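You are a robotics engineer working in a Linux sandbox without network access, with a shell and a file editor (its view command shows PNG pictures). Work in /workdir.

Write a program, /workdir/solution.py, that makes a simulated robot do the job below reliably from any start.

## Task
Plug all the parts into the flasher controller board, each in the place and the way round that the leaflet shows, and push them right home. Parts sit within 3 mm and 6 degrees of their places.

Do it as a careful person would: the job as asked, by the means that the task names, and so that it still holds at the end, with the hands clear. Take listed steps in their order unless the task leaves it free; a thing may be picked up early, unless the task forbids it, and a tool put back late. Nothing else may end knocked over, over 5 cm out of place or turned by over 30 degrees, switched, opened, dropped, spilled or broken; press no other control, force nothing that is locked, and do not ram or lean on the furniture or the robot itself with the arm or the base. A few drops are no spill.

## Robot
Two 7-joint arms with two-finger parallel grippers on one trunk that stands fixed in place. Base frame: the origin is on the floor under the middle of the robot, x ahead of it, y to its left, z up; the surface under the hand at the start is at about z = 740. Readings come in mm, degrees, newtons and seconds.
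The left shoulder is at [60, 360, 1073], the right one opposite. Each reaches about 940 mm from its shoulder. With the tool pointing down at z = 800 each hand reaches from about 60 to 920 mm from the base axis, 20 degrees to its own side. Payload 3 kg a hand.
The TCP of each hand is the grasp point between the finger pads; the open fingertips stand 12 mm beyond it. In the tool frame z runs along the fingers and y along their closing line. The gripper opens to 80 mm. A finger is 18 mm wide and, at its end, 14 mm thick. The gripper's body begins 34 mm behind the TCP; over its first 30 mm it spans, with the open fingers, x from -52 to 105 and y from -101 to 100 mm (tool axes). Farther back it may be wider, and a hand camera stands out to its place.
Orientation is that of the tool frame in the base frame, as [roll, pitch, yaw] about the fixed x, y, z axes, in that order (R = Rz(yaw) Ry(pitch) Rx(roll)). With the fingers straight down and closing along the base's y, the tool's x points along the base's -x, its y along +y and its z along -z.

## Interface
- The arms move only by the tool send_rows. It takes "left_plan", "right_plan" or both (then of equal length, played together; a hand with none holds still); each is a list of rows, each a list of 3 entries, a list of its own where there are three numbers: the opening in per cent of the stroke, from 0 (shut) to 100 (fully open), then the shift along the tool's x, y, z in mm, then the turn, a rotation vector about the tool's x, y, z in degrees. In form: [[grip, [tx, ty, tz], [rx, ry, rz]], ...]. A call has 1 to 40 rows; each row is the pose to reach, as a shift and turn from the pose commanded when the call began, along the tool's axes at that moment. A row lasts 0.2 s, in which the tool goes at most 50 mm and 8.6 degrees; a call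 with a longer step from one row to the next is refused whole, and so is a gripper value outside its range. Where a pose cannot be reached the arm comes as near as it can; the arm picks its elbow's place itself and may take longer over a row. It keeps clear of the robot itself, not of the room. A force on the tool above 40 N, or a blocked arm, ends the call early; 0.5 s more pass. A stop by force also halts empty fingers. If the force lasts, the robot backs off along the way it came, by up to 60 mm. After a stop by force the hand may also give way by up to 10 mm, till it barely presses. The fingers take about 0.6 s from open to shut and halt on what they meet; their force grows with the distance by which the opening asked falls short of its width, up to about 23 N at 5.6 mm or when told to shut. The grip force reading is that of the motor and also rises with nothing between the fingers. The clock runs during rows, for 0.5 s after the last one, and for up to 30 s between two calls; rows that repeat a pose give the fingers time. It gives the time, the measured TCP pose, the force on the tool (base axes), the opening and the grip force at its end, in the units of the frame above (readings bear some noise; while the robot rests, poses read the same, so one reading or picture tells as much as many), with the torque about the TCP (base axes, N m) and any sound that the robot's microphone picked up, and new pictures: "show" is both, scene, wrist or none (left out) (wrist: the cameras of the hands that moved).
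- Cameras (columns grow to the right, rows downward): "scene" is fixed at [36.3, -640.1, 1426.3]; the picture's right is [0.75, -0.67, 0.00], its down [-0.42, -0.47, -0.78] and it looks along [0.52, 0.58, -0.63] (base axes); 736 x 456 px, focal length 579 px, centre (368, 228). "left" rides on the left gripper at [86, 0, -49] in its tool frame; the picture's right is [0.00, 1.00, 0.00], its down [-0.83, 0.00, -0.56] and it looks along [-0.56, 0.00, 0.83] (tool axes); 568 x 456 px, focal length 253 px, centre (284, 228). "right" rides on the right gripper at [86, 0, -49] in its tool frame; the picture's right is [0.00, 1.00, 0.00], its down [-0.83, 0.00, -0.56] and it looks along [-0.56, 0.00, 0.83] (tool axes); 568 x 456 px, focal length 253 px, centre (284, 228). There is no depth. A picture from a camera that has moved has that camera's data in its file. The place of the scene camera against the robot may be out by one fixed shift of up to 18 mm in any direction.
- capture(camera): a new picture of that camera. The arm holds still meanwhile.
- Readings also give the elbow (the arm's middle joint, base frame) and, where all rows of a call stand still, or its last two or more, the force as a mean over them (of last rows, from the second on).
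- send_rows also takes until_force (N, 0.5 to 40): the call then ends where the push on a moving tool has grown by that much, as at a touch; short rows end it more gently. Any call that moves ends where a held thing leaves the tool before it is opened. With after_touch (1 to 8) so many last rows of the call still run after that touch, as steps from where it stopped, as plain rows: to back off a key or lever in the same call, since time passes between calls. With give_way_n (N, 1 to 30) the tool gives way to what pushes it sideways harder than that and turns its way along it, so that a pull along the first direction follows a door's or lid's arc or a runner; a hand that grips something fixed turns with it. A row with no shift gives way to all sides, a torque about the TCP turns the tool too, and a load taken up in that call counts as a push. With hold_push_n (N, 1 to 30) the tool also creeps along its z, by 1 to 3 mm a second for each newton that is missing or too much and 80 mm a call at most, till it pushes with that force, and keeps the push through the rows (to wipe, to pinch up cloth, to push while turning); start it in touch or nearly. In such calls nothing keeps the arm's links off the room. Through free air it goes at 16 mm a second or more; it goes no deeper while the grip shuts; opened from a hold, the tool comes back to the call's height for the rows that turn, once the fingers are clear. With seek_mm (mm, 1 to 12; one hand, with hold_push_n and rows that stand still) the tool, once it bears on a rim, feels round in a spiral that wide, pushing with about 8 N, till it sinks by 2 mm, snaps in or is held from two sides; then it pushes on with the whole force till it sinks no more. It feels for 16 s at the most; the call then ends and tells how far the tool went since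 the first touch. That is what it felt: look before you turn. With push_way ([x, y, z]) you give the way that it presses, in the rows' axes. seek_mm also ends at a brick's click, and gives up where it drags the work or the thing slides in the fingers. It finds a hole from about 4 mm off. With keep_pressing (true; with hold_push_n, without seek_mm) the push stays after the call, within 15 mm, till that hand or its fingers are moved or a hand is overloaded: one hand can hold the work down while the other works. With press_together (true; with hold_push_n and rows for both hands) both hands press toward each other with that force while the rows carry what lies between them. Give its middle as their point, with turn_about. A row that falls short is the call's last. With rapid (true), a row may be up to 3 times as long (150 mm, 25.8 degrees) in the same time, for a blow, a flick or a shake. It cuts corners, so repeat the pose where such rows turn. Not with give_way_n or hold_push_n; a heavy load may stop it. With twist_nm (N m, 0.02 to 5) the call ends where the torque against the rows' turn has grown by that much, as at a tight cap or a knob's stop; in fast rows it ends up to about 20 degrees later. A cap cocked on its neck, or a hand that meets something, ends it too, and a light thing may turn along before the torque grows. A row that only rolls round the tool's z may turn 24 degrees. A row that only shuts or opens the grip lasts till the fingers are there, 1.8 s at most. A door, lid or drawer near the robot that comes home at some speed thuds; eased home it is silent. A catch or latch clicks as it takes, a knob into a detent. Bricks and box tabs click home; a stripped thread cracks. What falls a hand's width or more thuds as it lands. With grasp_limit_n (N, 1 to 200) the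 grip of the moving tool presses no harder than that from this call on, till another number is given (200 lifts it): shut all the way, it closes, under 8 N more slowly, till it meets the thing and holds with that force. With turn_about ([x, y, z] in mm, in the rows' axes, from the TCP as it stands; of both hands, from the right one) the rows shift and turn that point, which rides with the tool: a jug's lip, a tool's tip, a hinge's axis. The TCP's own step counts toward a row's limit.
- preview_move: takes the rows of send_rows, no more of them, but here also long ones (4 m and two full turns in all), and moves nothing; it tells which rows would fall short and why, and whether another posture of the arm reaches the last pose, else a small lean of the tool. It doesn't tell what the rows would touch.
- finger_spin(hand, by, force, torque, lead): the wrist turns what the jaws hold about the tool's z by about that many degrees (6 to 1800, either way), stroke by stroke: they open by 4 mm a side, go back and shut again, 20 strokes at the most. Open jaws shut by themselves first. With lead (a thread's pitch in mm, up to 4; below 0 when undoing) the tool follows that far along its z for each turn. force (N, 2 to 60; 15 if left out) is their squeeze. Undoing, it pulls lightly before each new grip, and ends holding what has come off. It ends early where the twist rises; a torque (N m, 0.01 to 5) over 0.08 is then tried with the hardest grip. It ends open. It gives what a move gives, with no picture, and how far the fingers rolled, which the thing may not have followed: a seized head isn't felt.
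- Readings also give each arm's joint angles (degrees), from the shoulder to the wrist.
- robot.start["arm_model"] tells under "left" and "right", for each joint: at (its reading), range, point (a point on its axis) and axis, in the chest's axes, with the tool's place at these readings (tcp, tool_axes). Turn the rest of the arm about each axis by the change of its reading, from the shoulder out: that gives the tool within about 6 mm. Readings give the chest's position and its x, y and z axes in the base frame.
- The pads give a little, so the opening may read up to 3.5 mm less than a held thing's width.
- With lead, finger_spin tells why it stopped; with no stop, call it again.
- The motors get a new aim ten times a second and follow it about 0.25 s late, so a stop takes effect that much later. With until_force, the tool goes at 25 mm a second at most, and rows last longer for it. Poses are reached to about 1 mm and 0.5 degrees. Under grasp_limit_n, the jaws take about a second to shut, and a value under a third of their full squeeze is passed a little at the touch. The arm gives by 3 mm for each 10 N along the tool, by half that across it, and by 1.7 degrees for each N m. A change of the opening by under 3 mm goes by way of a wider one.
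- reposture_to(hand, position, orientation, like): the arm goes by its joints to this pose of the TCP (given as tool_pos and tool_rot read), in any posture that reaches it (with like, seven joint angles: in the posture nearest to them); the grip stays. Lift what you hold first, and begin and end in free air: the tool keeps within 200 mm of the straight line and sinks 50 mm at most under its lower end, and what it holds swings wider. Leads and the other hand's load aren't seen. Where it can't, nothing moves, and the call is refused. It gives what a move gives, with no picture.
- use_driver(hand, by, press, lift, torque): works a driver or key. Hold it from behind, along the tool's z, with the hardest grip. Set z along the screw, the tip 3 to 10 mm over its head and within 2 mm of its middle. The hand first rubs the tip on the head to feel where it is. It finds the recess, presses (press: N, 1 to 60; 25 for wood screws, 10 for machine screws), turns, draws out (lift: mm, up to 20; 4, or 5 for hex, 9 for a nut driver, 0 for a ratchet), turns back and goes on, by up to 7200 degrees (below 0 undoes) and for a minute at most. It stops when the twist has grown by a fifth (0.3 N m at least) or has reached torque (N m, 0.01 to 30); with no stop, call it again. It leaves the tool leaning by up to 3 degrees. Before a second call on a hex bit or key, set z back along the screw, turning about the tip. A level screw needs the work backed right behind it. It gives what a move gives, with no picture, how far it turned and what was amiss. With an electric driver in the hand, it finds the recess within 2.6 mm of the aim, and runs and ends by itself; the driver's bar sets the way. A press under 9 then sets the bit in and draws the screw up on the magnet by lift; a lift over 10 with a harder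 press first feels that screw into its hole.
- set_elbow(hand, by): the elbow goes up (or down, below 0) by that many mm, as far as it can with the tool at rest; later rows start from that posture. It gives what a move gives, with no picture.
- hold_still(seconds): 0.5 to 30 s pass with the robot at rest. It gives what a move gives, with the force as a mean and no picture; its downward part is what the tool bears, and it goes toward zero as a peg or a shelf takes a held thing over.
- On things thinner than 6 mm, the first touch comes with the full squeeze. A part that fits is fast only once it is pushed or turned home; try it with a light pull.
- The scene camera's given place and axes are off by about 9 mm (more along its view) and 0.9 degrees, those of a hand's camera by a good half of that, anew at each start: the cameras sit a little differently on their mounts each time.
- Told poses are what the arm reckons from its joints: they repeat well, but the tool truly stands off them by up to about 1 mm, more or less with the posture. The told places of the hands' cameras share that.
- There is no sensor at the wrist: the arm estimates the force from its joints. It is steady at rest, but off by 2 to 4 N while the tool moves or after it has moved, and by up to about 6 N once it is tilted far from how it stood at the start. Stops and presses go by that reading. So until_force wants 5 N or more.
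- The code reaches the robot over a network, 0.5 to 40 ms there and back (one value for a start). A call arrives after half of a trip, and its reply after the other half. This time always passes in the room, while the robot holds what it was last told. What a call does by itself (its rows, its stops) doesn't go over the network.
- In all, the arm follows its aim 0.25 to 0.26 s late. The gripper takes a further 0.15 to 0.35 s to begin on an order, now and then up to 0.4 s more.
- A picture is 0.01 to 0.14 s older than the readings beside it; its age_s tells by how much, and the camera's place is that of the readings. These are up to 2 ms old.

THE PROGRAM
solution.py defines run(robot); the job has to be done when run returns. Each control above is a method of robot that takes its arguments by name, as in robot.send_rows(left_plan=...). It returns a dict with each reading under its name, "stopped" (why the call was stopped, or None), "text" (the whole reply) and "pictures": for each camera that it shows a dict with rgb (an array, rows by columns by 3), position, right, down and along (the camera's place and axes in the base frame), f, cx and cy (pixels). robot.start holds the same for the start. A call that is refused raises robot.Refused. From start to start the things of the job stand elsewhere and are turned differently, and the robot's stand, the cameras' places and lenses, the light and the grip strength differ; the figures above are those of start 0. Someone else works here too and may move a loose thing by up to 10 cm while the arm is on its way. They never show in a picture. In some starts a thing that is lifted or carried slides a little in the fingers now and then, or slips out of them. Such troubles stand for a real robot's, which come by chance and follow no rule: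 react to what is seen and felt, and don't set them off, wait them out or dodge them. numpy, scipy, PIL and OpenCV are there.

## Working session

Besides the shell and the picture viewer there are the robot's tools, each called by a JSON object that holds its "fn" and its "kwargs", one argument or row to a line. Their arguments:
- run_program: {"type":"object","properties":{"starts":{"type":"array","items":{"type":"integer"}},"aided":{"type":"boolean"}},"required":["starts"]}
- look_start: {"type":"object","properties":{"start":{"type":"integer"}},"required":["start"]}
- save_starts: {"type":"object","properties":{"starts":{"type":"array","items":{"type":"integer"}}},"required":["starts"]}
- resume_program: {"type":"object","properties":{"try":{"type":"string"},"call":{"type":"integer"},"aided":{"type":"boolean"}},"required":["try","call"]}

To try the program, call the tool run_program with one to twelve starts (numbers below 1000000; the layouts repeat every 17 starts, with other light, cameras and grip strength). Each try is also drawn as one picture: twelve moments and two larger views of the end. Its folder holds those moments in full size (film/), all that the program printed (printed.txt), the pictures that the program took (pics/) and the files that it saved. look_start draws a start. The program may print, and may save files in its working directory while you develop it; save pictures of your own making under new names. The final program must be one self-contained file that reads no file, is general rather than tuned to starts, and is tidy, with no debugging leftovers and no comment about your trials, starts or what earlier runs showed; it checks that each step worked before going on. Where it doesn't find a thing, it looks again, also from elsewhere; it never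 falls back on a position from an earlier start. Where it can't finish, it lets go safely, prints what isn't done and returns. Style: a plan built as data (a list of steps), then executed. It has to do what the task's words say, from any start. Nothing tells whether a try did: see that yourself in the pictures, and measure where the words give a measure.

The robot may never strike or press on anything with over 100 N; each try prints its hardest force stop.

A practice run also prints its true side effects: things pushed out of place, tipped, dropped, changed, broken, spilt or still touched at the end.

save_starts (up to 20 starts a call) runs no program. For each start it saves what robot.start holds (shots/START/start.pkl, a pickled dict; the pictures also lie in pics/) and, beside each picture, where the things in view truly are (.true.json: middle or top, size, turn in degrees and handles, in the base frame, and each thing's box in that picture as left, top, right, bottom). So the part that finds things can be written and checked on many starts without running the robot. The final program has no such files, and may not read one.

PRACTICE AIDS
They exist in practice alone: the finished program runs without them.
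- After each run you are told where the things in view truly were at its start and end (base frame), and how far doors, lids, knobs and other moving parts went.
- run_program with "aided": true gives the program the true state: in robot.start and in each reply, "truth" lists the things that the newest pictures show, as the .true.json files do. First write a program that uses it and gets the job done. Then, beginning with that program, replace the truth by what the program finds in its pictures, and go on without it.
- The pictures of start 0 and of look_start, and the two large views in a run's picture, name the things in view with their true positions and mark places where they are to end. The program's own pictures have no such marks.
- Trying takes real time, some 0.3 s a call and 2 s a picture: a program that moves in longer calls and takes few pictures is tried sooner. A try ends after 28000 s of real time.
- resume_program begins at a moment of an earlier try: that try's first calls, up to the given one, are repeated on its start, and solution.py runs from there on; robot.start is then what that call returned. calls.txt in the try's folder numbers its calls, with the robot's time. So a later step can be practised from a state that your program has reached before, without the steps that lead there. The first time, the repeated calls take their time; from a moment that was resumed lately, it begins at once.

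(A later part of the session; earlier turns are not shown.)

```bash
cd /workdir; cat src/h_plan.py
```

```text
# ----------------------------------------------------------------------------------------------
# Planning how a part is taken and put
# ----------------------------------------------------------------------------------------------

HOVER = 50.0
RELEASE = 6.0
EASY_REACH = 560.0
PLAIN_TILTS = (-30, -22, -15, 0, 15, 22, 30)
TIPPING_TILTS = (-44, -40, -36, -33, -30, -27, 38, 42, 45, 48, 50, 52, 55, 58)


@dataclass(eq=False)
class Scene:
    """What is known to be on the bench.

    placed: the kind of part in each socket that is done. free: the cells where a part may be set down.
    """
    board: Thing
    placed: dict
    fittings: list = field(default_factory=list)
    loose: list = field(default_factory=list)
    clutter: Boxes = field(default_factory=Boxes)
    free: np.ndarray = None

    def __post_init__(self):
        self.level = self.board.pose[2, 3] - BOARD_HEIGHT
        self.bench = Thing(BENCH, shift(0, 0, self.level))

    def board_shows_in(self, picture):
        corners = apply(self.board.pose, list(itertools.product((-80, 80), (-40, 40), [0])))
        return picture.inside(picture.project(corners)).all()

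    def home(self, socket):
        return self.board.pose @ shift(SOCKETS[socket][0])

    def things(self, *left_out):
        placed = [Part(kind.model, self.home(socket), kind=kind) for socket, kind in self.placed.items()]
        return [thing for thing in (self.bench, self.board, *self.fittings, *placed, *self.loose) if thing not in left_out]

    def obstacles(self, *left_out):
        """The boxes of everything but the bench itself."""
        return sum((thing.boxes for thing in self.things(self.bench, *left_out)), self.clutter + TRUNK)

    def inland(self, places):
        """How far places are from the bench's edges and from clutter."""
        cells = cv2.distanceTransform(np.pad(np.uint8(self.free), 1), cv2.DIST_L2, 3)
        return CELL * sample(cells, (places[..., :2] - CELLS[0, 0]) / CELL + 1)

    def spots(self, near, obstacles):
        """Roomy places on the bare bench, well apart, those in easy reach and near a point first."""
        places = CELLS[::2, ::2][self.inland(CELLS[::2, ::2]) > 60]
        places = np.c_[places, np.full(len(places), self.level)]
        room = obstacles.distances(places + 10 * Z).min(1)
        costs = np.hypot(1.5 * (places[:, 0] - EASY_REACH), places[:, 1] - near[1]) - 5 * np.minimum(room, 70)
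        chosen = []
        for number in np.argsort(costs):
            if len(chosen) < 7 and room[number] > 38 and all(math.dist(places[number], other) > 80 for other in chosen):
                chosen.append(places[number])
        return chosen


@dataclass(eq=False)
class Grasp:
    """A way to take a part.

    pick: the tool's pose. held: the part's pose in the tool's axes once it is pinched.
    span: the room that the part takes between the open fingers. grounded: whether they go down till they touch.
    """
    hold: Hold
    pick: np.ndarray
    held: np.ndarray
    span: float
    grounded: bool
    worth: float
    opening: float = 0.0

    @property
    def width(self):
        return self.hold.size[1]


@dataclass(eq=False)
class Move:
    """A part's way to a goal pose: into its socket, or to a spot from which that is easier."""
    arm: Arm
    grasp: Grasp
    goal: np.ndarray
    plugs_in: bool
    course: "Course" = None


def pinched(held, hold):
    """A part's pose in the tool's axes, squared up and centred as the closing fingers leave it."""
    frame = held @ hold.frame
    axis = frame[:3, 1] * np.sign(frame[1, 1])
    squaring = turn(unit(np.cross(axis, Y)), angle_between(axis, Y))
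    return shift(frame[:3, 3] * (1, 0, 1)) @ squaring @ shift(-frame[:3, 3]) @ held


def grasps_of(part, tilts, skews=(0,), holds=None):
    """All ways to pinch a part where it lies, with the fingers closing level; askew, they may turn it as they shut."""
    corners = apply(part.pose, part.model.corners)
    for hold, half_turn, skew in itertools.product(holds or part.kind.holds, (0, 180), skews):
        frame = part.pose @ hold.frame
        if abs(frame[2, 1]) > 0.3:
            continue
        yaw = bearing(frame[:3, 1]) - 90 + half_turn + skew
        level = inverse(shift(frame[:3, 3]) @ turn(Z, yaw))
        box = apply(level @ frame, list(itertools.product(*zip(-hold.size / 2, hold.size / 2))))
        beyond = np.abs(apply(inverse(frame), corners)[:, 1]) > hold.size[1] / 2 + 3
        floor = (corners[beyond, 2].max() if beyond.any() else corners[:, 2].min()) - frame[2, 3]
        face, across = cv2.convexHull(np.float32(box[:, ::2])), apply(level, corners[~beyond])[:, 1]
        span, aside, slant = np.ptp(across), (across.min() + across.max()) / 2, abs(skew) / 15 + 3 * abs(frame[2, 1])
        depths = np.arange(max(floor + 0.3, box[:, 2].min() - 2), box[:, 2].max() - 2, 2.0)[::-1][:8]
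        for tilt in tilts:
            pad = apply(tool_pose((0, 0, 0), 0, tilt), np.insert(PAD_OUTLINE, 1, 0, axis=1))[:, ::2]
            lean = math.sin(math.radians(tilt))
            for depth, along in itertools.product(depths, np.arange(-3, 13.1, 2) * np.sign(lean) if tilt else (0,)):
                offset = np.array([along, depth - pad[:, 1].min()])
                area, patch = cv2.intersectConvexConvex(np.float32(pad + offset), face)
                if area > (0.2 + abs(skew) / 60) * min(cv2.contourArea(face), 180):
                    pick = inverse(level) @ tool_pose((offset[0], aside, offset[1]), 0, tilt)
                    middle = apply(inverse(level @ part.pose), np.insert(patch.mean(axis=(0, 1)), 1, 0))
                    worth = 2 * math.log(min(area, 170)) - 0.15 * math.hypot(*middle[:2]) - slant
                    yield Grasp(hold, pick, pinched(inverse(pick) @ part.pose, hold), span, depth < floor + 1, worth)


def comfort(tool, fingers, obstacles, level):
    """How roomy and easy a pose of the hand is; minus infinity where it would touch something."""
    tilt, body, fingers = tool_tilt(tool), HAND_BODY.at(tool), fingers.at(tool)
    over_bench, tips_over_bench = body.lowest - level, fingers.lowest - level
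    if over_bench < 2.5 or tips_over_bench < -0.6:
        return -np.inf
    finger_gap = fingers.gap(obstacles, 5)
    body_gap = min(body.gap(obstacles, 14), over_bench) if finger_gap > 0.9 else 0
    if body_gap < 2.5:
        return -np.inf
    return math.log(finger_gap) + math.log(body_gap) + 0.1 * min(tips_over_bench, 4) - abs(tilt) / 50


def has_room(tool, fingers, scene):
    """Whether the hand would touch nothing at a pose."""
    hand = (HAND_BODY + fingers).at(tool)
    return hand.lowest > scene.level - 4 and hand.gap(scene.obstacles()) > -1.5


def awkwardness(arm, tool):
    """What counts against an arm for a pose: reaching across, and turning its wrist far."""
    yaw = wrap(tool_yaw(tool) + 65 * arm.side) - 65 * arm.side
    return max(60 - arm.side * tool[1, 3], 0) / 200 + (abs(yaw + 20 * arm.side) / 150) ** 2


def repeats(tool, tried):
    """How many of the poses tried are much like this one."""
    return sum(np.abs(step_between(tool, other)).max() < 10 for other in tried if distance(tool, other) < 10)


def hover_over(tool):
    return raised(tool, HOVER)


def routes(start, goal, boxes, obstacles):
    """Paths that go up, across and down with boxes that ride with the tool kept clear; the lowest first."""
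    short = wrap(tool_yaw(goal) - tool_yaw(start))
    margin = min(15, *(max(boxes.at(where).gap(obstacles), 3) + 4 for where in (start, goal)))
    swings = [short] + [short - math.copysign(360, short)] * (abs(short) > 30)
    for level in min(start[2, 3], goal[2, 3]) + np.array([0, 25, 55, 100, 160, 230]):
        above, over = (raised(where, max(level - where[2, 3], 0)) for where in (start, goal))
        for swing, upright in itertools.product(swings, (False, True)):
            halfway = tool_pose((above + over)[:3, 3] / 2, tool_yaw(start) + swing / 2)
            legs = [(above, halfway, swing / 2), (halfway, over, swing / 2)] if upright else [(above, over, swing)]
            across = [where for leg in legs for where in glide(*leg)]
            if all(boxes.at(where).gap(obstacles) >= margin for where in across):
                yield [where for leg in (glide(start, above), across, glide(over, goal)) for where in leg + leg[-1:]]


@dataclass(eq=False)
class Course:
    """A hand's path, with the postures in which its arm gets through, as they are first and last; false if none.

    caution: 1 for a plan, which needs something to spare, and 0 for a move that is about to be made.
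    """
    arm: Arm
    obstacles: Boxes
    level: float
    path: list
    first: np.ndarray
    last: np.ndarray
    caution: int

    @classmethod
    def from_here(cls, arm, scene, left_out=None):
        joints = arm.joints[None]
        return cls(arm, scene.obstacles(left_out) + arm.keep_out, scene.level, [arm.tool], joints, joints, 0)

    @classmethod
    def afresh(cls, arm, scene, tool, left_out=None):
        """Begins at the ready pose for another pose, in any posture."""
        joints = arm.postures_at(arm.ready_for(tool))
        return cls(arm, scene.obstacles(left_out) + arm.keep_out, scene.level, [arm.ready_for(tool)], joints, joints, 1)

    def __bool__(self):
        return len(self.first) > 0

    def along(self, path):
        """Keeps the postures that reach all along a path, whip no joint round and keep the links clear."""
        linkage, first, last = self.arm.linkage, self.first, self.last
        for target in path:
            joints, good = linkage.solve(last, target, 3)
            links = linkage.links(joints)
            room = np.minimum(self.obstacles.distances(links).min(1).reshape(-1, 3), links[..., 2] - self.level).min(1)
            good &= (np.abs(joints - last).max(1) < 26 - 3 * self.caution) & (linkage.spare(joints) > 2 + 4 * self.caution)
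            good &= room > LINK_RADIUS + 8 * self.caution
            first, last = first[good], joints[good]
            if not good.any():
                break
        return replace(self, path=self.path + path, first=first, last=last)

    def to(self, goal, carried, dip=0.0):
        """Goes on to a pose with the fingers and what they hold, so that the tool can go down by dip from there."""
        dive = glide(goal, raised(goal, -dip))
        for path in itertools.islice(routes(self.path[-1], goal, HAND_BODY + carried, self.obstacles), 8 * bool(self)):
            further = self.along(path + dive + dive[::-1] + [goal])
            if further:
                return replace(further, path=self.path + path)
        return replace(self, first=self.first[:0], last=self.last[:0])

    def over(self, tool, carried):
        return self.to(hover_over(tool), carried, HOVER)

    def away(self, carried):
        return self.to(self.arm.ready_for(self.path[-1]), carried)


class Planner:
    """Finds the next move for one part."""

    def __init__(self, scene, arms, part, socket, tried):
        self.scene, self.arms, self.part, self.tried = scene, arms, part, tried
        self.left_out, self.obstacles, self.level = part, scene.obstacles(part), scene.level
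        self.homes = [scene.home(socket) @ turn(Z, yaw) for yaw in part.kind.turns]
        self.visited = {}

    def near(self, where):
        return self.obstacles.within(where[:3, 3], 330)

    def picks(self, grasps):
        """The grasps for which there is room, with the opening to come with; the best of each direction."""
        best, around = {}, self.near(self.part.pose)
        for grasp in sorted(grasps, key=lambda grasp: -grasp.worth):
            key = round(tool_yaw(grasp.pick)), round(tool_tilt(grasp.pick))
            record = best[key].worth if key in best else -np.inf
            if grasp.worth + 6 <= record or not any(arm.reaches(grasp.pick) for arm in self.arms):
                continue
            rating, margin = max((comfort(grasp.pick, finger_boxes(round(grasp.span + 2 * margin)), around, self.level)
                                  + math.log(margin), margin) for margin in (2, 4.5))
            rating -= 2 * repeats(grasp.pick, self.tried)
            if grasp.worth + rating > record:
                best[key] = replace(grasp, worth=grasp.worth + rating, opening=grasp.span + 2 * margin)
        return list(best.values())

    def put_comfort(self, grasp, goal, around):
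        put = goal @ inverse(grasp.held)
        fingers = finger_boxes(round(grasp.width)) + finger_boxes(round(grasp.width + RELEASE))
        return comfort(put, fingers, around, self.level) if -48 < tool_tilt(put) < 66 and abs(put[2, 1]) < 0.1 else -np.inf

    def first_leg(self, arm, grasp):
        """The course up to where the part is taken."""
        key = arm.name, grasp.pick.tobytes()
        if key not in self.visited:
            course = Course.afresh(arm, self.scene, grasp.pick, self.left_out)
            self.visited[key] = course.over(grasp.pick, finger_boxes(round(grasp.opening)))
        return self.visited[key]

    def works(self, move):
        """Gives a move its course to the part, on to the goal and away; tells whether there is one."""
        fingers = finger_boxes(round(move.grasp.width))
        carried = fingers + self.part.model.boxes.at(move.grasp.held)
        course = self.first_leg(move.arm, move.grasp)
        move.course = course.over(move.goal @ inverse(move.grasp.held), carried).away(fingers)
        return bool(move.course)

    def ranked(self, options, plugs_in):
        """Moves for pairs of grasp and goal with their ratings, the best first."""
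        rated_moves = [(rating - awkwardness(arm, grasp.pick) - awkwardness(arm, goal @ inverse(grasp.held)),
                        Move(arm, grasp, goal, plugs_in))
                       for rating, grasp, goal in options if rating > -np.inf for arm in self.arms
                       if arm.reaches(grasp.pick) and arm.reaches(goal @ inverse(grasp.held))]
        return [move for _, move in sorted(rated_moves, key=lambda pair: -pair[0])]

    def direct(self):
        """The best move that takes the part straight into its socket, or None."""
        if self.part.kind is BUZZER and not self.part.blades_seen:
            return None
        around = self.near(self.homes[0])
        for tilts in ((0,), (-30, -15, 15, 30)) if self.part.upright else (TIPPING_TILTS,):
            options = []
            for home in self.homes[:2] if len(self.homes) < 3 else self.homes[::3]:
                grasps = [replace(grasp, worth=grasp.worth + self.put_comfort(grasp, home, around))
                          for grasp in grasps_of(self.part, tilts)]
                options += [(grasp.worth, grasp, home) for grasp in self.picks(grasps)]
            move = next(filter(self.works, self.ranked(options, True)[:12]), None)
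            if move:
                return move
        return None

    def to_spots(self, rest, *ways):
        """Moves that work and that set the part down in the open, resting like that; the best first."""
        flat, options, tried = shift(0, 0, self.level) @ rest, [], []
        grasps = [replace(grasp, worth=grasp.worth + self.put_comfort(grasp, flat, Boxes()))
                  for grasp in grasps_of(self.part, *ways)]
        grasps = (grasp for grasp in sorted(self.picks(grasps), key=lambda grasp: -grasp.worth)[:30]
                  if any(arm.reaches(grasp.pick) and self.first_leg(arm, grasp) for arm in self.arms))
        grasps = list(itertools.islice(grasps, 8))
        spots = self.scene.spots((self.part.centre + 2 * self.homes[0][:3, 3]) / 3, self.obstacles) if grasps else []
        for number, spot in enumerate(spots):
            around = self.near(shift(spot))
            for goal in (shift(spot) @ turn(Z, yaw) @ rest for yaw in range(0, 360, 45)):
                options += [(grasp.worth + self.put_comfort(grasp, goal, around) - 0.2 * number, grasp, goal)
                            for grasp in grasps]
        for move in self.ranked(options, False):
            like_it = sum(1 + (move.goal is other.goal) for other in tried if np.allclose(move.goal[:3, :3], other.goal[:3, :3]))
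            if like_it < 1 + len(tried) // 6 and len(tried) < 36 and self.first_leg(move.arm, move.grasp):
                tried.append(move)
                if self.works(move):
                    yield move

    def on_a_side(self):
        """Moves that tip the part on to a side; the hand has to stay a little higher than the part comes to lie."""
        sides = [rest for rest in self.part.kind.rests if abs(rest[2, 2]) < 0.5]
        return itertools.chain.from_iterable(self.to_spots(raised(rest, 4), TIPPING_TILTS) for rest in sides)

    def turning_over(self):
        """Moves that bring the part a quarter turn nearer to standing on the bench."""
        if self.part.pose[2, 2] < -0.5:
            return self.on_a_side()
        stands = self.part.kind.stands and not self.part.upright
        return self.to_spots(self.part.kind.rests[0], TIPPING_TILTS) if stands else iter(())

    def shifting(self):
        """Moves that bring the part into the open, resting as it does if it can."""
        if self.part.upright and not self.part.kind.stands:
            return self.on_a_side()
        as_it_lies = max(self.part.kind.rests, key=lambda rest: rest[2, :3] @ self.part.pose[2, :3])
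        ways = itertools.product(([0], (-10, 10, -20, 20), (-30, 30)), (None, [self.part.kind.lengthwise]))
        return itertools.chain.from_iterable(self.to_spots(raised(as_it_lies, 1), PLAIN_TILTS, *way) for way in ways)

    def toppling(self):
        """Moves that stand a card, which lies on its chip, on an edge so that it falls over on its back."""
        on_its_chip = self.part.kind is CARD and self.part.pose[2, 1] > 0.5
        leanings = [raised(CARD.resting((0, -0.14, end)), 4) for end in (1, -1) if on_its_chip]
        return itertools.chain.from_iterable(self.to_spots(rest, TIPPING_TILTS) for rest in leanings)

    def supposing(self, where):
        """The planner for the part at another pose."""
        later = copy.copy(self)
        later.part = self.part.at(where)
        return later

    def leads_on(self, move):
        """Whether the part could be turned over or plugged in from where a move leaves it."""
        later = self.supposing(self.part.at(move.goal).settled_on(self.level).pose)
        later.part.blades_seen = later.part.upright
        return any(later.turning_over()) or bool(later.direct()) or any(later.toppling())

    def next_move(self):
        """The first move of the shortest way into the socket, or else any move; None if there is none."""
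        turns, spare_turns = itertools.tee(itertools.islice(self.turning_over(), 12))
        shifts, spare_shifts = itertools.tee(itertools.islice(self.shifting(), 20))
        detours = itertools.chain(self.toppling(), filter(self.leads_on, shifts), spare_turns, spare_shifts)
        return next(filter(self.leads_on, turns), None) or self.direct() or next(detours, None)

    def ease(self):
        """The worth of the best square pinch of the part, or 0 if there is no room for any."""
        grasps = grasps_of(self.part, (-15, 0, 15, 22), holds=[*self.part.kind.holds, self.part.kind.lengthwise])
        return max((grasp.worth for grasp in self.picks(grasps)), default=0)

    def drags(self):
        """Slides that take the part past nothing to where it is easy to pinch, or else has more room; the best first."""
        def room(onward):
            return self.part.boxes.at(shift(onward + Z)).gap(self.obstacles, 30)

        rated_slides, at_first = [], room(0 * X)
        for way in range(0, 360, 20):
            slides = np.outer(np.arange(10, 141, 10), rotation_by(Z * way) @ X)
            slides = list(itertools.takewhile(lambda onward: room(onward) > min(at_first - 0.5, 4), slides))
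            eases = [self.supposing(shift(onward) @ self.part.pose).ease() for onward in slides[1::2]]
            for onward, ease, ease_before in zip(slides[1::2], eases, [0] + eases):
                rating = ease + ease_before / 3 + room(onward) / 10 - np.linalg.norm(onward) / 30
                if self.scene.inland((self.part.centre + onward)[None])[0] > 25:
                    rated_slides.append((rating - abs(self.part.centre[0] + onward[0] - EASY_REACH) / 100, onward))
        return [onward for _, onward in sorted(rated_slides, key=lambda pair: -pair[0])]
```

```bash
cd /workdir; cat src/b_shapes.py src/c_kit.py src/d_vision.py
```

```text
# ----------------------------------------------------------------------------------------------
# Shapes
# ----------------------------------------------------------------------------------------------

# Each material's colour where the bench looks (140, 140, 140), and how widely its shade varies.
PALETTE = {
    "bench": (140, 140, 140, 0.12), "black": (44, 42, 41, 0.35), "white": (205, 195, 182, 0.25),
    "metal": (150, 144, 138, 0.45), "grey": (93, 91, 90, 0.3), "pink": (204, 147, 149, 0.3),
    "laminate": (40, 84, 48, 0.3), "green": (62, 112, 56, 0.35), "orange": (170, 85, 36, 0.35),
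    "red": (172, 50, 44, 0.3), "yellow": (207, 165, 42, 0.3), "blue": (52, 82, 156, 0.3),
    "navy": (54, 61, 104, 0.3), "teal": (47, 81, 112, 0.3), "brass": (100, 84, 44, 0.5),
    "cream": (175, 160, 130, 0.3), "tape": (195, 168, 65, 0.2), "shadow": (100, 100, 100, 0.2),
    "unknown": (90, 90, 90, 1.0),
}
MATERIAL = {name: number for number, name in enumerate(PALETTE)}


class Solid:
    """A convex body of one material, its edges rounded by a radius."""

    def __init__(self, corners, material, rounding=0.0):
        self.corners, self.material, self.rounding = np.array(corners, float), material, rounding
        hull = ConvexHull(self.corners)
        planes, face = np.unique(hull.equations.round(5) + 0.0, axis=0, return_inverse=True)
        self.normals, self.offsets = planes[:, :3], -planes[:, 3]
        self.edges = [(*np.intersect1d(hull.simplices[a], hull.simplices[b]), face[a], face[b])
                      for a, others in enumerate(hull.neighbors) for b in others if face[a] < face[b]]
        self.low, self.high = self.corners.min(0), self.corners.max(0)
        self.centre, self.radius = (self.low + self.high) / 2, np.linalg.norm(self.high - self.low) / 2

    def at(self, transform):
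        return Solid(apply(transform, self.corners), self.material, self.rounding)


def block(x, y, z, material, rounding=0.0):
    """A box; each extent is a pair of bounds, or a width about 0."""
    spans = [span if np.ndim(span) else (-span / 2, span / 2) for span in (x, y, z)]
    return Solid(list(itertools.product(*spans)), material, rounding)


def about(middle, width):
    return middle - width / 2, middle + width / 2


def drum(radii, heights, material, sides=24):
    """A round body about z, with a radius for each height."""
    angles = np.linspace(0, 2 * np.pi, sides, endpoint=False)
    return Solid([(radius * math.cos(a), radius * math.sin(a), z)
                  for radius, z in zip(itertools.cycle(radii), heights) for a in angles], material)


def mark(x, y, z, material):
    """A patch of colour, or the mouth of a hole, on a face that looks up."""
    return block(x, y, (z - 0.05, z + 0.05), material)


def blade(width, length, material):
    """A flat contact that hangs from the origin, broad along x, with a tapered end."""
    outline = [(width / 2, 0), (width / 2, 1.5 - length), (width / 2 - 1, -length)]
    return Solid([(side * x, y, z) for x, z in outline for side in (-1, 1) for y in (-0.4, 0.4)], material)


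class Model:
    """Solids that belong together, with points spread along their edges."""

    def __init__(self, solids, spacing=1.0):
        self.solids = solids
        self.corners = np.vstack([solid.corners for solid in solids])
        self.centre = (self.corners.min(0) + self.corners.max(0)) / 2
        self.radius = np.linalg.norm(self.corners - self.centre, axis=1).max()
        self.materials = np.array([MATERIAL[solid.material] for solid in solids] + [-1])
        bulky = [solid for solid in solids if min(solid.high - solid.low) > 0.5]
        self.boxes = Boxes.spanning(*(np.c_[solid.low, solid.high] for solid in bulky))
        rows = []
        for number, solid in enumerate(solids):
            for first, second, face, other in solid.edges:
                start, way = solid.corners[first], solid.corners[second] - solid.corners[first]
                length = np.linalg.norm(way)
                count = min(max(round(length / spacing), 1), 40)
                rows += [(*(start + way * (k + 0.5) / count), *(way / length), *solid.normals[face],
                          *solid.normals[other], min(length / count, spacing), solid.rounding, number)
                         for k in range(count if length > 0.5 else 0)]
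        self.edge_points = np.array(rows)

    def cast(self, eyes, rays):
        """For rays of unit length: how far each goes, the solid it meets (or -1) and the normal there."""
        eyes = np.broadcast_to(eyes, rays.shape)
        depth, met, normal = np.full(len(rays), np.inf), np.full(len(rays), -1), np.zeros(rays.shape)
        ahead = dot(self.centre - eyes, rays)
        close = np.flatnonzero(dot(self.centre - eyes, self.centre - eyes) - ahead ** 2 < self.radius ** 2)
        if not len(close):
            return depth, met, normal
        eyes, rays = eyes[close], rays[close]
        eye_along, eye_square = dot(eyes, rays), dot(eyes, eyes)
        for number, solid in enumerate(self.solids):
            centre = solid.centre
            miss = centre @ centre - 2 * eyes @ centre + eye_square - (rays @ centre - eye_along) ** 2
            some = np.flatnonzero(miss < solid.radius ** 2)
            if not len(some):
                continue
            slope = solid.normals @ rays[some].T + 1e-12
            cut = (solid.offsets[:, None] - solid.normals @ eyes[some].T) / slope
            enter, leave = np.where(slope < 0, cut, -np.inf), np.where(slope > 0, cut, np.inf).min(0)
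            near = enter.max(0)
            hit = (near > 0) & (near < leave) & (near < depth[close[some]])
            index = close[some[hit]]
            depth[index], met[index], normal[index] = near[hit], number, solid.normals[enter[:, hit].argmax(0)]
        return depth, met, normal


@dataclass(eq=False)
class Thing:
    """A model at a pose; doubt is the covariance of a step along the pose's own axes."""
    model: Model
    pose: np.ndarray
    doubt: np.ndarray = None

    @property
    def centre(self):
        return apply(self.pose, self.model.centre)

    @property
    def boxes(self):
        return self.model.boxes.at(self.pose)


def doubt_of(where, sigmas, frame=None):
    """A pose's covariance, from deviations along a frame's axes: the base's, put at the pose, if none."""
    frame = shift(where[:3, 3]) if frame is None else frame
    spread = adjoint(inverse(where) @ frame) * np.asarray(sigmas, float)
    return spread @ spread.T


def cast(things, eye, rays):
    """How far rays go among things, and the material (-1 for none) and normal that they meet."""
    depth, material, normal = np.full(len(rays), np.inf), np.full(len(rays), -1), np.zeros(rays.shape)
    for thing in things:
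        rotation = thing.pose[:3, :3]
        reached, met, facing = thing.model.cast((eye - thing.pose[:3, 3]) @ rotation, rays @ rotation)
        nearer = reached < depth
        depth[nearer], material[nearer] = reached[nearer], thing.model.materials[met[nearer]]
        normal[nearer] = facing[nearer] @ rotation.T
    return depth, material, normal


# ----------------------------------------------------------------------------------------------
# The kit. A part's origin is where it bears on its socket; at home its axes are the board's:
# x to the right, y to the back, z up.
# ----------------------------------------------------------------------------------------------

def plug_model(poles, material):
    width, places = 5.08 * poles + 1.2, 5.08 * (np.arange(poles) - (poles - 1) / 2)
    half = width / 2 - 1.35
    stub = [(side * (x - cut), y - math.copysign(cut, y), z) for side in (-1, 1)
            for x, y in ((half, 3.3), (half, -1.1), (half - 2.2, -3.3)) for z, cut in ((0, 0), (-7.3, 0), (-8, 0.5))]
    screw = drum([1.8], (0, 0.3), "metal", 10).at(turn(X, 90))
    return Model([block(width, 14, (0, 15), material, 0.4), Solid(stub, material)]
                 + [screw.at(shift(x, -7, 9.2)) for x in places]
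                 + [mark(about(x, 3.3), (0, 4.4), 15.1, "black") for x in places])


def relay_model():
    return Model([block(23, 15.5, (0, 26), "black", 0.6), mark(about(-8.25, 4), 13.2, 26.1, "white")]
                 + [blade(6.4, 11, "brass").at(shift(x, 0, 0) @ turn(Z, 90)) for x in (-7.5, -1.4)]
                 + [blade(4.8, 11, "brass").at(shift(6.5, y, 0)) for y in (-4.2, 4.2)])


def card_model():
    return Model([block(40, 1.6, (0, 31.3), "navy"), block(27.6, 1.6, (-8.5, 0), "brass"),
                  block((-12, 8), (-3.9, -0.8), (15.5, 23.5), "black"),
                  block((12, 16.2), (-4, -0.8), (7, 20.5), "metal", 1.0)])


def fuse_model(material):
    return Model([block(18.4, 3.8, (0, 10.5), material, 0.2), block(19, 4.8, (10.5, 12.4), material, 0.3)]
                 + [blade(5.3, 6.9, "metal").at(shift(x, 0, 0)) for x in (-4.6, 4.6)])


def buzzer_model():
    return Model([drum((11.5, 11.5, 10.4), (0, 14.9, 16), "white", 32), drum([2], (16, 16.1), "black", 12)]
                 + [blade(3.2, 8, "metal").at(shift(x, 0, 0) @ turn(Z, 90)) for x in (-6, 6)])


def knob_model():
    return Model([drum([10.9], (0, 2.3), "black"), drum((9.3, 8.3, 7.5), (2.3, 17.2, 18), "black"),
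                  drum([6.75], (18, 18.1), "white")])


RELAY_SOCKET = [block(26.3, 19.3, (-12.5, 0), "grey"), mark(about(-16.1, 2.9), 16.4, -12.5, "white")]
COLUMNS = (-90, -48, -6)

# Each socket: where its part's origin belongs on the board, and its solids about that point.
SOCKETS = {
    "12 V IN": ((88, 44, 9.9), [block(24.7, 12.7, (-9.9, 0), "orange")]),
    "TIMER": ((62, 4, 10.9), [block(40.4, 9.5, (-10.9, 0), "cream")]),
    "BUZZER": ((40, -38, 9.4), [block(23.1, 12.1, (-9.4, 0), "black")]),
    "RATE": ((92, -38, 7.7), [block(13.8, 13.8, (-7.7, 0), "teal"), drum([3], (0, 9), "metal", 12)]),
    **{f"LAMP {k}": ((x, 44, 9.9), [block(19.5, 12.7, (-9.9, 0), "green")]) for k, x in enumerate(COLUMNS, 1)},
    **{f"RELAY {k}": ((x, 2, 12.5), RELAY_SOCKET) for k, x in enumerate(COLUMNS, 1)},
    **{f"FUSE {k}": ((x, -40, 9.9), [block(23.1, 9.1, (-9.9, 0), "black")]) for k, x in enumerate(COLUMNS, 1)},
}

BOARD_HEIGHT, PLATE_HEIGHT, HOLDER_HEIGHT = 26.6, 6.3, 17.0
BOARD = Model([block(230, 130, (-1.6, 0), "laminate"),
               block(251.3, 159.6, (-BOARD_HEIGHT, PLATE_HEIGHT - BOARD_HEIGHT), "metal", 1.0),
               block((-124, -112.5), 124, (-20.3, 1.9), "black"),
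               block((112.5, 124), 124, (-20.3, 1.9), "black")]
              + [solid.at(shift(place)) for place, solids in SOCKETS.values() for solid in solids], 2.0)
LEAFLET = Model([Solid([(x, y, z) for x in (-210, 210) for y, z in ((0, 0), (193, 0), (145, 265))], "white")], 10.0)
LEAFLET.boxes = Boxes.spanning((-212, 212, 0, 120, 0, 305)).at(turn(X, -28.7))
TAPE = Model([mark(13, 1600, 0.05, "tape")], 20.0)
HOLDER = Model([block(96, 136, (3, HOLDER_HEIGHT), "pink"), block(100, 140, (0, 3), "black")], 3.0)
BENCH = Model([block(4000, 4000, (-30, 0), "bench")], 500.0)


@dataclass(eq=False)
class Hold:
    """A box on a part that the fingers can pinch along the y of its frame.

    thin: how much of it may pass under a finger, as blades do.
    """
    frame: np.ndarray
    size: np.ndarray
    thin: float = 0.0


def holds(yaws, x, y, z):
    """The holds that close across a box at these yaws; a quarter turn swaps its sides."""
    box = block(x, y, z, "unknown")
    size = box.high - box.low
    return [Hold(shift(box.centre) @ turn(Z, yaw), size[[1, 0, 2]] if yaw == 90 and len(yaws) < 3 else size) for yaw in yaws]


@dataclass(eq=False)
class Kind:
    """A kind of part.

    turns: the yaws that leave it the same. ups: its axes that may point up at rest.
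    depth: how far it goes into its socket. stands: whether it can be stood on the bench.
    faint: how much merit it is allowed for showing little of itself in a picture.
    """
    name: str
    model: Model
    colour: str
    turns: tuple
    ups: tuple
    holds: list
    depth: float
    stands: bool = True
    faint: float = 0.0

    def __post_init__(self):
        size = np.ptp(self.model.corners, axis=0)
        self.lengthwise = Hold(shift(self.model.centre) @ turn(X, 90), size[[0, 2, 1]], self.depth)
        self.rests = [self.resting(up) for up in self.ups]

    def resting(self, up):
        """The part's pose on a floor at the origin, with that axis of its own pointing up."""
        up = unit(np.array(up, float))
        tipped = turn(unit(np.cross(up, Z)) if abs(up[2]) < 0.999 else X, angle_between(up, Z))
        foot = [*apply(tipped, self.model.centre)[:2], apply(tipped, self.model.corners)[:, 2].min()]
        return shift(-np.array(foot)) @ tipped


ROUND, ALL_ROUND = tuple(range(0, 360, 30)), range(0, 180, 15)
ANY_FACE = (Z, -Y, Y, X, -X, -Z)
ORANGE_PLUG, GREEN_PLUG = (
    Kind(f"{colour} plug", plug_model(poles, colour), colour, (0,), ANY_FACE,
         holds((0, 90), 5.08 * poles + 1.2, 14, (0, 15)), 8) for colour, poles in (("orange", 4), ("green", 3)))
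RELAY = Kind("relay", relay_model(), "black", (0,), ANY_FACE, holds((0, 90), 23, 15.5, (0, 26)), 11)
CARD = Kind("timer card", card_model(), "navy", (0,), (Z, -Y, (0, 1, 0.02)),
            holds([0], (-12, 8), (-3.9, 0.8), (15.5, 23.5)) + holds([90], 40, 1.6, (0, 31.3))
            + holds([90], (-12, 16.2), (-3.9, -0.8), (14.5, 21.5)), 8.5, stands=False, faint=0.1)
KNOB = Kind("knob", knob_model(), "black", ROUND, (Z, (0, 1, -0.15), -Z), holds(ALL_ROUND, 10, 18, (3, 17)), 9)
BUZZER = Kind("buzzer", buzzer_model(), "white", (0, 180), (Z, Y, X, -Z), holds(ALL_ROUND, 10, 23, (0, 15)), 8)
RED_FUSE, YELLOW_FUSE, BLUE_FUSE = (
    Kind(f"{colour} fuse", fuse_model(colour), colour, (0, 180), ((0, 1, 0.035), X, -Z),
         holds((0, 90), 18.8, 4.2, (0, 12.4)), 6.9, stands=False) for colour in ("red", "yellow", "blue"))
KINDS = (ORANGE_PLUG, GREEN_PLUG, RELAY, CARD, KNOB, BUZZER, RED_FUSE, YELLOW_FUSE, BLUE_FUSE)


# ----------------------------------------------------------------------------------------------
# Pictures, and fitting models to them
# ----------------------------------------------------------------------------------------------

def colour_features(rgb):
    """Two axes of hue and saturation, and the logarithm of brightness."""
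    red, green, blue = np.moveaxis(np.asarray(rgb, np.float32), -1, 0)
    level = (red + green + blue) / 3 + 20
    return np.stack([(red - green) / level, (red + green - 2 * blue) / (1.73 * level), np.log(level)], -1)


def colour_classes():
    """Each material's mean features, and a matrix that turns an offset from them into deviations."""
    means = colour_features([colour[:3] for colour in PALETTE.values()])
    scales = []
    for (name, (*_, shade)), mean in zip(PALETTE.items(), means):
        saturation, hue = math.hypot(*mean[:2]), bearing(mean)
        least = {"bench": 0.025, "shadow": 0.035, "black": 0.07, "unknown": 0.5}.get(name, 0.04)
        sigmas = least + 0.16 * saturation, least + 0.03 * saturation, shade
        scales.append(rotation_by(Z * hue) / sigmas)
    return means, np.array(scales, np.float32)


CLASS_MEANS, CLASS_SCALES = colour_classes()


def likelihoods(features):
    """How likely features are for each material, along a new last axis."""
    flat = features.reshape(-1, 3)
    result = np.empty((len(flat), len(PALETTE)), np.float32)
    for number, (mean, scale) in enumerate(zip(CLASS_MEANS, CLASS_SCALES)):
        offset = (flat - mean) @ scale
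        result[:, number] = np.linalg.det(scale) / (1 + np.einsum("ij,ij->i", offset, offset) / 7) ** 5
    return result.reshape(*features.shape[:-1], len(PALETTE))


def hand_shape(opening):
    """What the hand hides from its own camera, in the tool's axes and a little too large."""
    half = opening / 2 - 1
    solids = [block(66, 210, (-130, -33), "unknown")]
    for side in (-1, 1):
        tip = itertools.product((-10.5, 10.5), (side * half, side * (half + 17)), (-9, 13.5))
        root = [(x, side * (half + out), z) for x in (-12.5, 12.5)
                for out, z in ((4, -7), (18, -3), (31, -22), (31, -34), (4, -34))]
        solids += [Solid(list(tip), "unknown"), Solid(root, "unknown")]
    return Model(solids, 100.0)


def pads(opening):
    """The dark finger pads, in the tool's axes."""
    outline = [(side * x, z) for side in (-1, 1) for x, z in ((9, -5.8), (9, 7), (7.6, 10), (4.6, 11.5))]
    return Model([Solid([(x, side * (opening / 2 + y), z) for x, z in outline for y in (0.4, 9.1)], "black")
                  for side in (-1, 1)])


class Picture:
    """A picture from a hand's camera. The camera has a mount (its pose on the tool) and a tint."""

    def __init__(self, shot, camera, tool, opening):
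        self.raw, self.camera, self.tool = shot["rgb"], camera, tool
        self.focal, self.middle = shot["f"], np.array([shot["cx"], shot["cy"]]) - 0.5
        self.size = np.array(self.raw.shape[1::-1])
        self.opening, self.hand = opening, [Thing(hand_shape(opening), tool)]
        coarse = np.stack(np.meshgrid(*(np.arange(0, side + 4, 4) for side in self.size)), -1)
        hidden = cast(self.hand, self.eye, self.rays(coarse.reshape(-1, 2)))[1] >= 0
        self.clear = (~hidden).reshape(coarse.shape[:2]).astype(np.float32)
        self.develop()

    def develop(self):
        """Takes out the camera's tint and the unevenness of the light."""
        self.colours = self.raw.astype(np.float32) / self.camera.tint
        self.colours *= 140 / self.bench_level()[..., None]
        self.features = colour_features(cv2.GaussianBlur(self.colours, (0, 0), 0.5))

    @property
    def pose(self):
        return self.tool @ self.camera.mount

    @property
    def eye(self):
        return self.pose[:3, 3]

    def taken_from(self, tool):
        """The same picture with the tool put at another pose, for things that ride with the tool."""
        moved = copy.copy(self)
        moved.tool, moved.hand = tool, [Thing(part.model, tool) for part in self.hand]
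        return moved

    def bench_level(self):
        """How bright the bench is, or would be, around each pixel."""
        small = cv2.resize(self.colours, None, fx=0.25, fy=0.25, interpolation=cv2.INTER_AREA)
        features, level = colour_features(small), small.mean(2)
        plain = (np.hypot(features[..., 0], features[..., 1]) < 0.035) & (level > 55)
        on_board = cv2.morphologyEx(np.uint8(features[..., 0] < -0.25), cv2.MORPH_CLOSE, np.ones((19, 19)))
        plain &= (self.clear[:len(level), :level.shape[1]] > 0) & (on_board == 0)
        usual = np.median(level[plain]) if plain.sum() > 50 else 140.0
        weight = (plain & (level > 0.5 * usual) & (level < 1.5 * usual)).astype(np.float32)
        weight = cv2.erode(weight, np.ones((2, 2)))
        local = (cv2.GaussianBlur(level * weight, (0, 0), 6) + 0.05 * usual) / (
            cv2.GaussianBlur(weight, (0, 0), 6) + 0.05)
        return cv2.resize(local.astype(np.float32), tuple(self.size))

    def project(self, points):
        local = apply(inverse(self.pose), points)
        return self.middle + self.focal * local[..., :2] / np.maximum(local[..., 2:], 1)

    def rays(self, pixels):
        flat = (np.asarray(pixels, float) - self.middle) / self.focal
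        return unit(np.concatenate([flat, np.ones_like(flat[..., :1])], -1)) @ self.pose[:3, :3].T

    def on_level(self, pixels, height):
        """Where the rays of pixels come down to a height."""
        rays = self.rays(pixels)
        return self.eye + rays * (height - self.eye[2]) / np.minimum(rays[..., 2:], -1e-3)

    def inside(self, pixels, margin=0):
        return np.all((pixels >= margin) & (pixels <= self.size - 1 - margin), axis=-1)

    def scale(self, point):
        """Pixels to a mm at a point."""
        return self.focal / max(apply(inverse(self.pose), point)[2], 1)

    def obliquity(self, point):
        """How much a ball at a point is drawn out in the picture."""
        return 1 / max(unit(point - self.eye) @ self.pose[:3, 2], 0.5)

    def coarse_shares(self):
        return self.shares(np.stack(np.meshgrid(*(np.arange(0.5, side, 2) for side in self.size)), -1))

    def shares(self, pixels):
        """How the belief about each pixel is shared among the materials."""
        likely = likelihoods(sample(self.features, pixels))
        return likely / likely.sum(-1, keepdims=True)


def sample(image, pixels):
    """An image's values between its pixels, for an array of places."""
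    flat = np.asarray(pixels, np.float32).reshape(-1, 2)
    padded = np.pad(flat, ((0, 256 - len(flat) % 256), (0, 0))).reshape(-1, 256, 2)
    values = cv2.remap(image, padded, None, cv2.INTER_LINEAR, borderMode=cv2.BORDER_REPLICATE)
    return values.reshape(-1, *image.shape[2:])[:len(flat)].reshape(*np.shape(pixels)[:-1], *image.shape[2:])


@dataclass
class Edges:
    """Points on the edges that a model shows in a picture, and the way across each in the picture."""
    points: np.ndarray
    pixels: np.ndarray
    across: np.ndarray
    weight: np.ndarray
    inner: np.ndarray
    outer: np.ndarray


def visible_edges(picture, thing, others):
    table = thing.model.edge_points
    eye = apply(inverse(thing.pose), picture.eye)
    sight = unit(table[:, :3] - eye)
    first, second = dot(table[:, 6:9], sight) < 0, dot(table[:, 9:12], sight) < 0
    crease = first & second & (dot(table[:, 6:9], table[:, 9:12]) < 0.6)
    keep = ((first != second) | crease) & picture.inside(picture.project(apply(thing.pose, table[:, :3])), 6)
    table, sight, crease = table[keep], sight[keep], crease[keep]
    along, corner = table[:, 3:6], table[:, 6:9] + table[:, 9:12]
    outward = unit(np.cross(along, sight))
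    outward *= np.where(dot(outward, corner) < 0, -1, 1)[:, None]
    points = table[:, :3] + table[:, 13:14] * (np.where(crease[:, None], unit(corner), outward) - corner)
    world, ahead, aside = (apply(thing.pose, points + way) for way in (0, 0.1 * along, 0.1 * outward))
    pixels = picture.project(world)
    tangent = picture.project(ahead) - pixels
    across = unit(tangent)[:, ::-1] * (1, -1)
    across *= np.sign(dot(across, picture.project(aside) - pixels))[:, None]

    rays = picture.rays(np.concatenate([pixels - 1.6 * across, pixels + 1.6 * across]))
    depth, material, normal = cast([*others, *picture.hand, thing], picture.eye, rays)
    own_depth, met, _ = thing.model.cast(eye, rays[:len(pixels)] @ thing.pose[:3, :3])
    (inner_depth, outer_depth), (inner, outer) = depth.reshape(2, -1), material.reshape(2, -1)
    reach = np.linalg.norm(world - picture.eye, axis=1)
    slack = 1 + 4 * reach / picture.focal
    differ = (inner != outer) | (dot(*normal.reshape(2, -1, 3)) < 0.6)
    good = ((met == table[:, 14]) & (inner_depth > own_depth - 0.01) & (outer_depth > reach - slack) & differ
            & (outer != MATERIAL["unknown"]))
    weight = np.minimum(table[:, 12] * np.linalg.norm(tangent, axis=1) / 0.25, 1)
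    weight *= np.where(inner == outer, 0.35, 1)
    return Edges(*(values[good] for values in (points, pixels, across, weight, inner, outer)))


def find_edges(picture, edges, reach):
    """How far across each edge the picture shows it, in pixels, and how clearly (0 to 1)."""
    steps = np.arange(-reach - 2, reach + 2.1, 0.5)
    line = edges.pixels[:, None] + steps[:, None] * edges.across[:, None]
    side = edges.across[:, None, ::-1] * (1, -1)
    profile = sum(sample(picture.colours, line + k * side) for k in (-0.8, 0, 0.8)) / 3
    slope = np.linalg.norm(profile[:, 5:-1] - profile[:, 1:-5], axis=2)
    level = (profile[:, 5:-1] + profile[:, 1:-5]).mean(2)[:, 1:-1] / 2
    before, here, after = slope[:, :-2], slope[:, 1:-1], slope[:, 2:]
    rows = np.arange(len(line))
    likely = likelihoods(colour_features(profile))
    share = np.sqrt(likely[rows, :, edges.inner] / likely.max(2))
    proper = share[:, :-8] * np.where((edges.inner == edges.outer)[:, None], 1, 1 - 0.6 * share[:, 8:])
    contrast = here / (here + 10 + 0.15 * level) * (0.3 + 0.7 * proper)
    merit = np.where((here > before) & (here >= after), contrast, 0) * np.exp(-0.7 * (steps[4:-4] / reach) ** 2)
    best = rows, merit.argmax(1)
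    bend = np.minimum(before[best] - 2 * here[best] + after[best], -1e-6)
    fraction = np.clip((before[best] - after[best]) / (2 * bend), -0.5, 0.5)
    return steps[4:-4][best[1]] + 0.5 * fraction, np.where(merit[best] > 0, contrast[best], 0)


def edge_slopes(picture, where, edges):
    """By how many pixels each edge moves across for a step of the model."""
    to_camera = inverse(picture.pose) @ where
    local = apply(to_camera, edges.points)
    pull = np.c_[edges.across, -dot(edges.across, local[:, :2]) / local[:, 2]] * picture.focal / local[:, 2:]
    pull = pull @ to_camera[:3, :3]
    return np.c_[pull, np.radians(np.cross(edges.points, pull))]


def fit(guess, pictures, others, reaches=(5, 3, 2, 1.5)):
    """The thing, moved within its doubt to where its edges lie on those of the pictures."""
    thing, known = guess, np.linalg.inv(guess.doubt)
    for reach in reaches:
        slopes, offsets, weights = [np.zeros((0, 6))], [[]], [[]]
        for picture in pictures:
            edges = visible_edges(picture, thing, others)
            if len(edges.points):
                offset, clarity = find_edges(picture, edges, reach)
                slopes.append(edge_slopes(picture, thing.pose, edges))
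                offsets.append(offset)
                weights.append(edges.weight * clarity * 3)
        slopes, offsets, weights = np.vstack(slopes), np.concatenate(offsets), np.concatenate(weights)
        pull_back, step = known @ step_between(guess.pose, thing.pose), np.zeros(6)
        for width in reach * np.array([1, 0.6, 0.4, 0.3, 0.3]):
            weighted = slopes.T * (weights / (1 + ((offsets - slopes @ step) / width) ** 2))
            doubt = np.linalg.inv(weighted @ slopes + known)
            step = doubt @ (weighted @ offsets - pull_back)
        thing = replace(guess, pose=nudged(thing.pose, step), doubt=doubt)
    return thing


def edge_support(thing, pictures, others):
    """How clearly the pictures show the thing's edges where they should be (0 to 1)."""
    found, total = 0.0, 3.0
    for picture in pictures:
        edges = visible_edges(picture, thing, others)
        if len(edges.points):
            offset, clarity = find_edges(picture, edges, 1.5)
            found += edges.weight @ (clarity * np.exp(-0.5 * (offset / 0.7) ** 2))
            total += edges.weight.sum()
    return found / total
```

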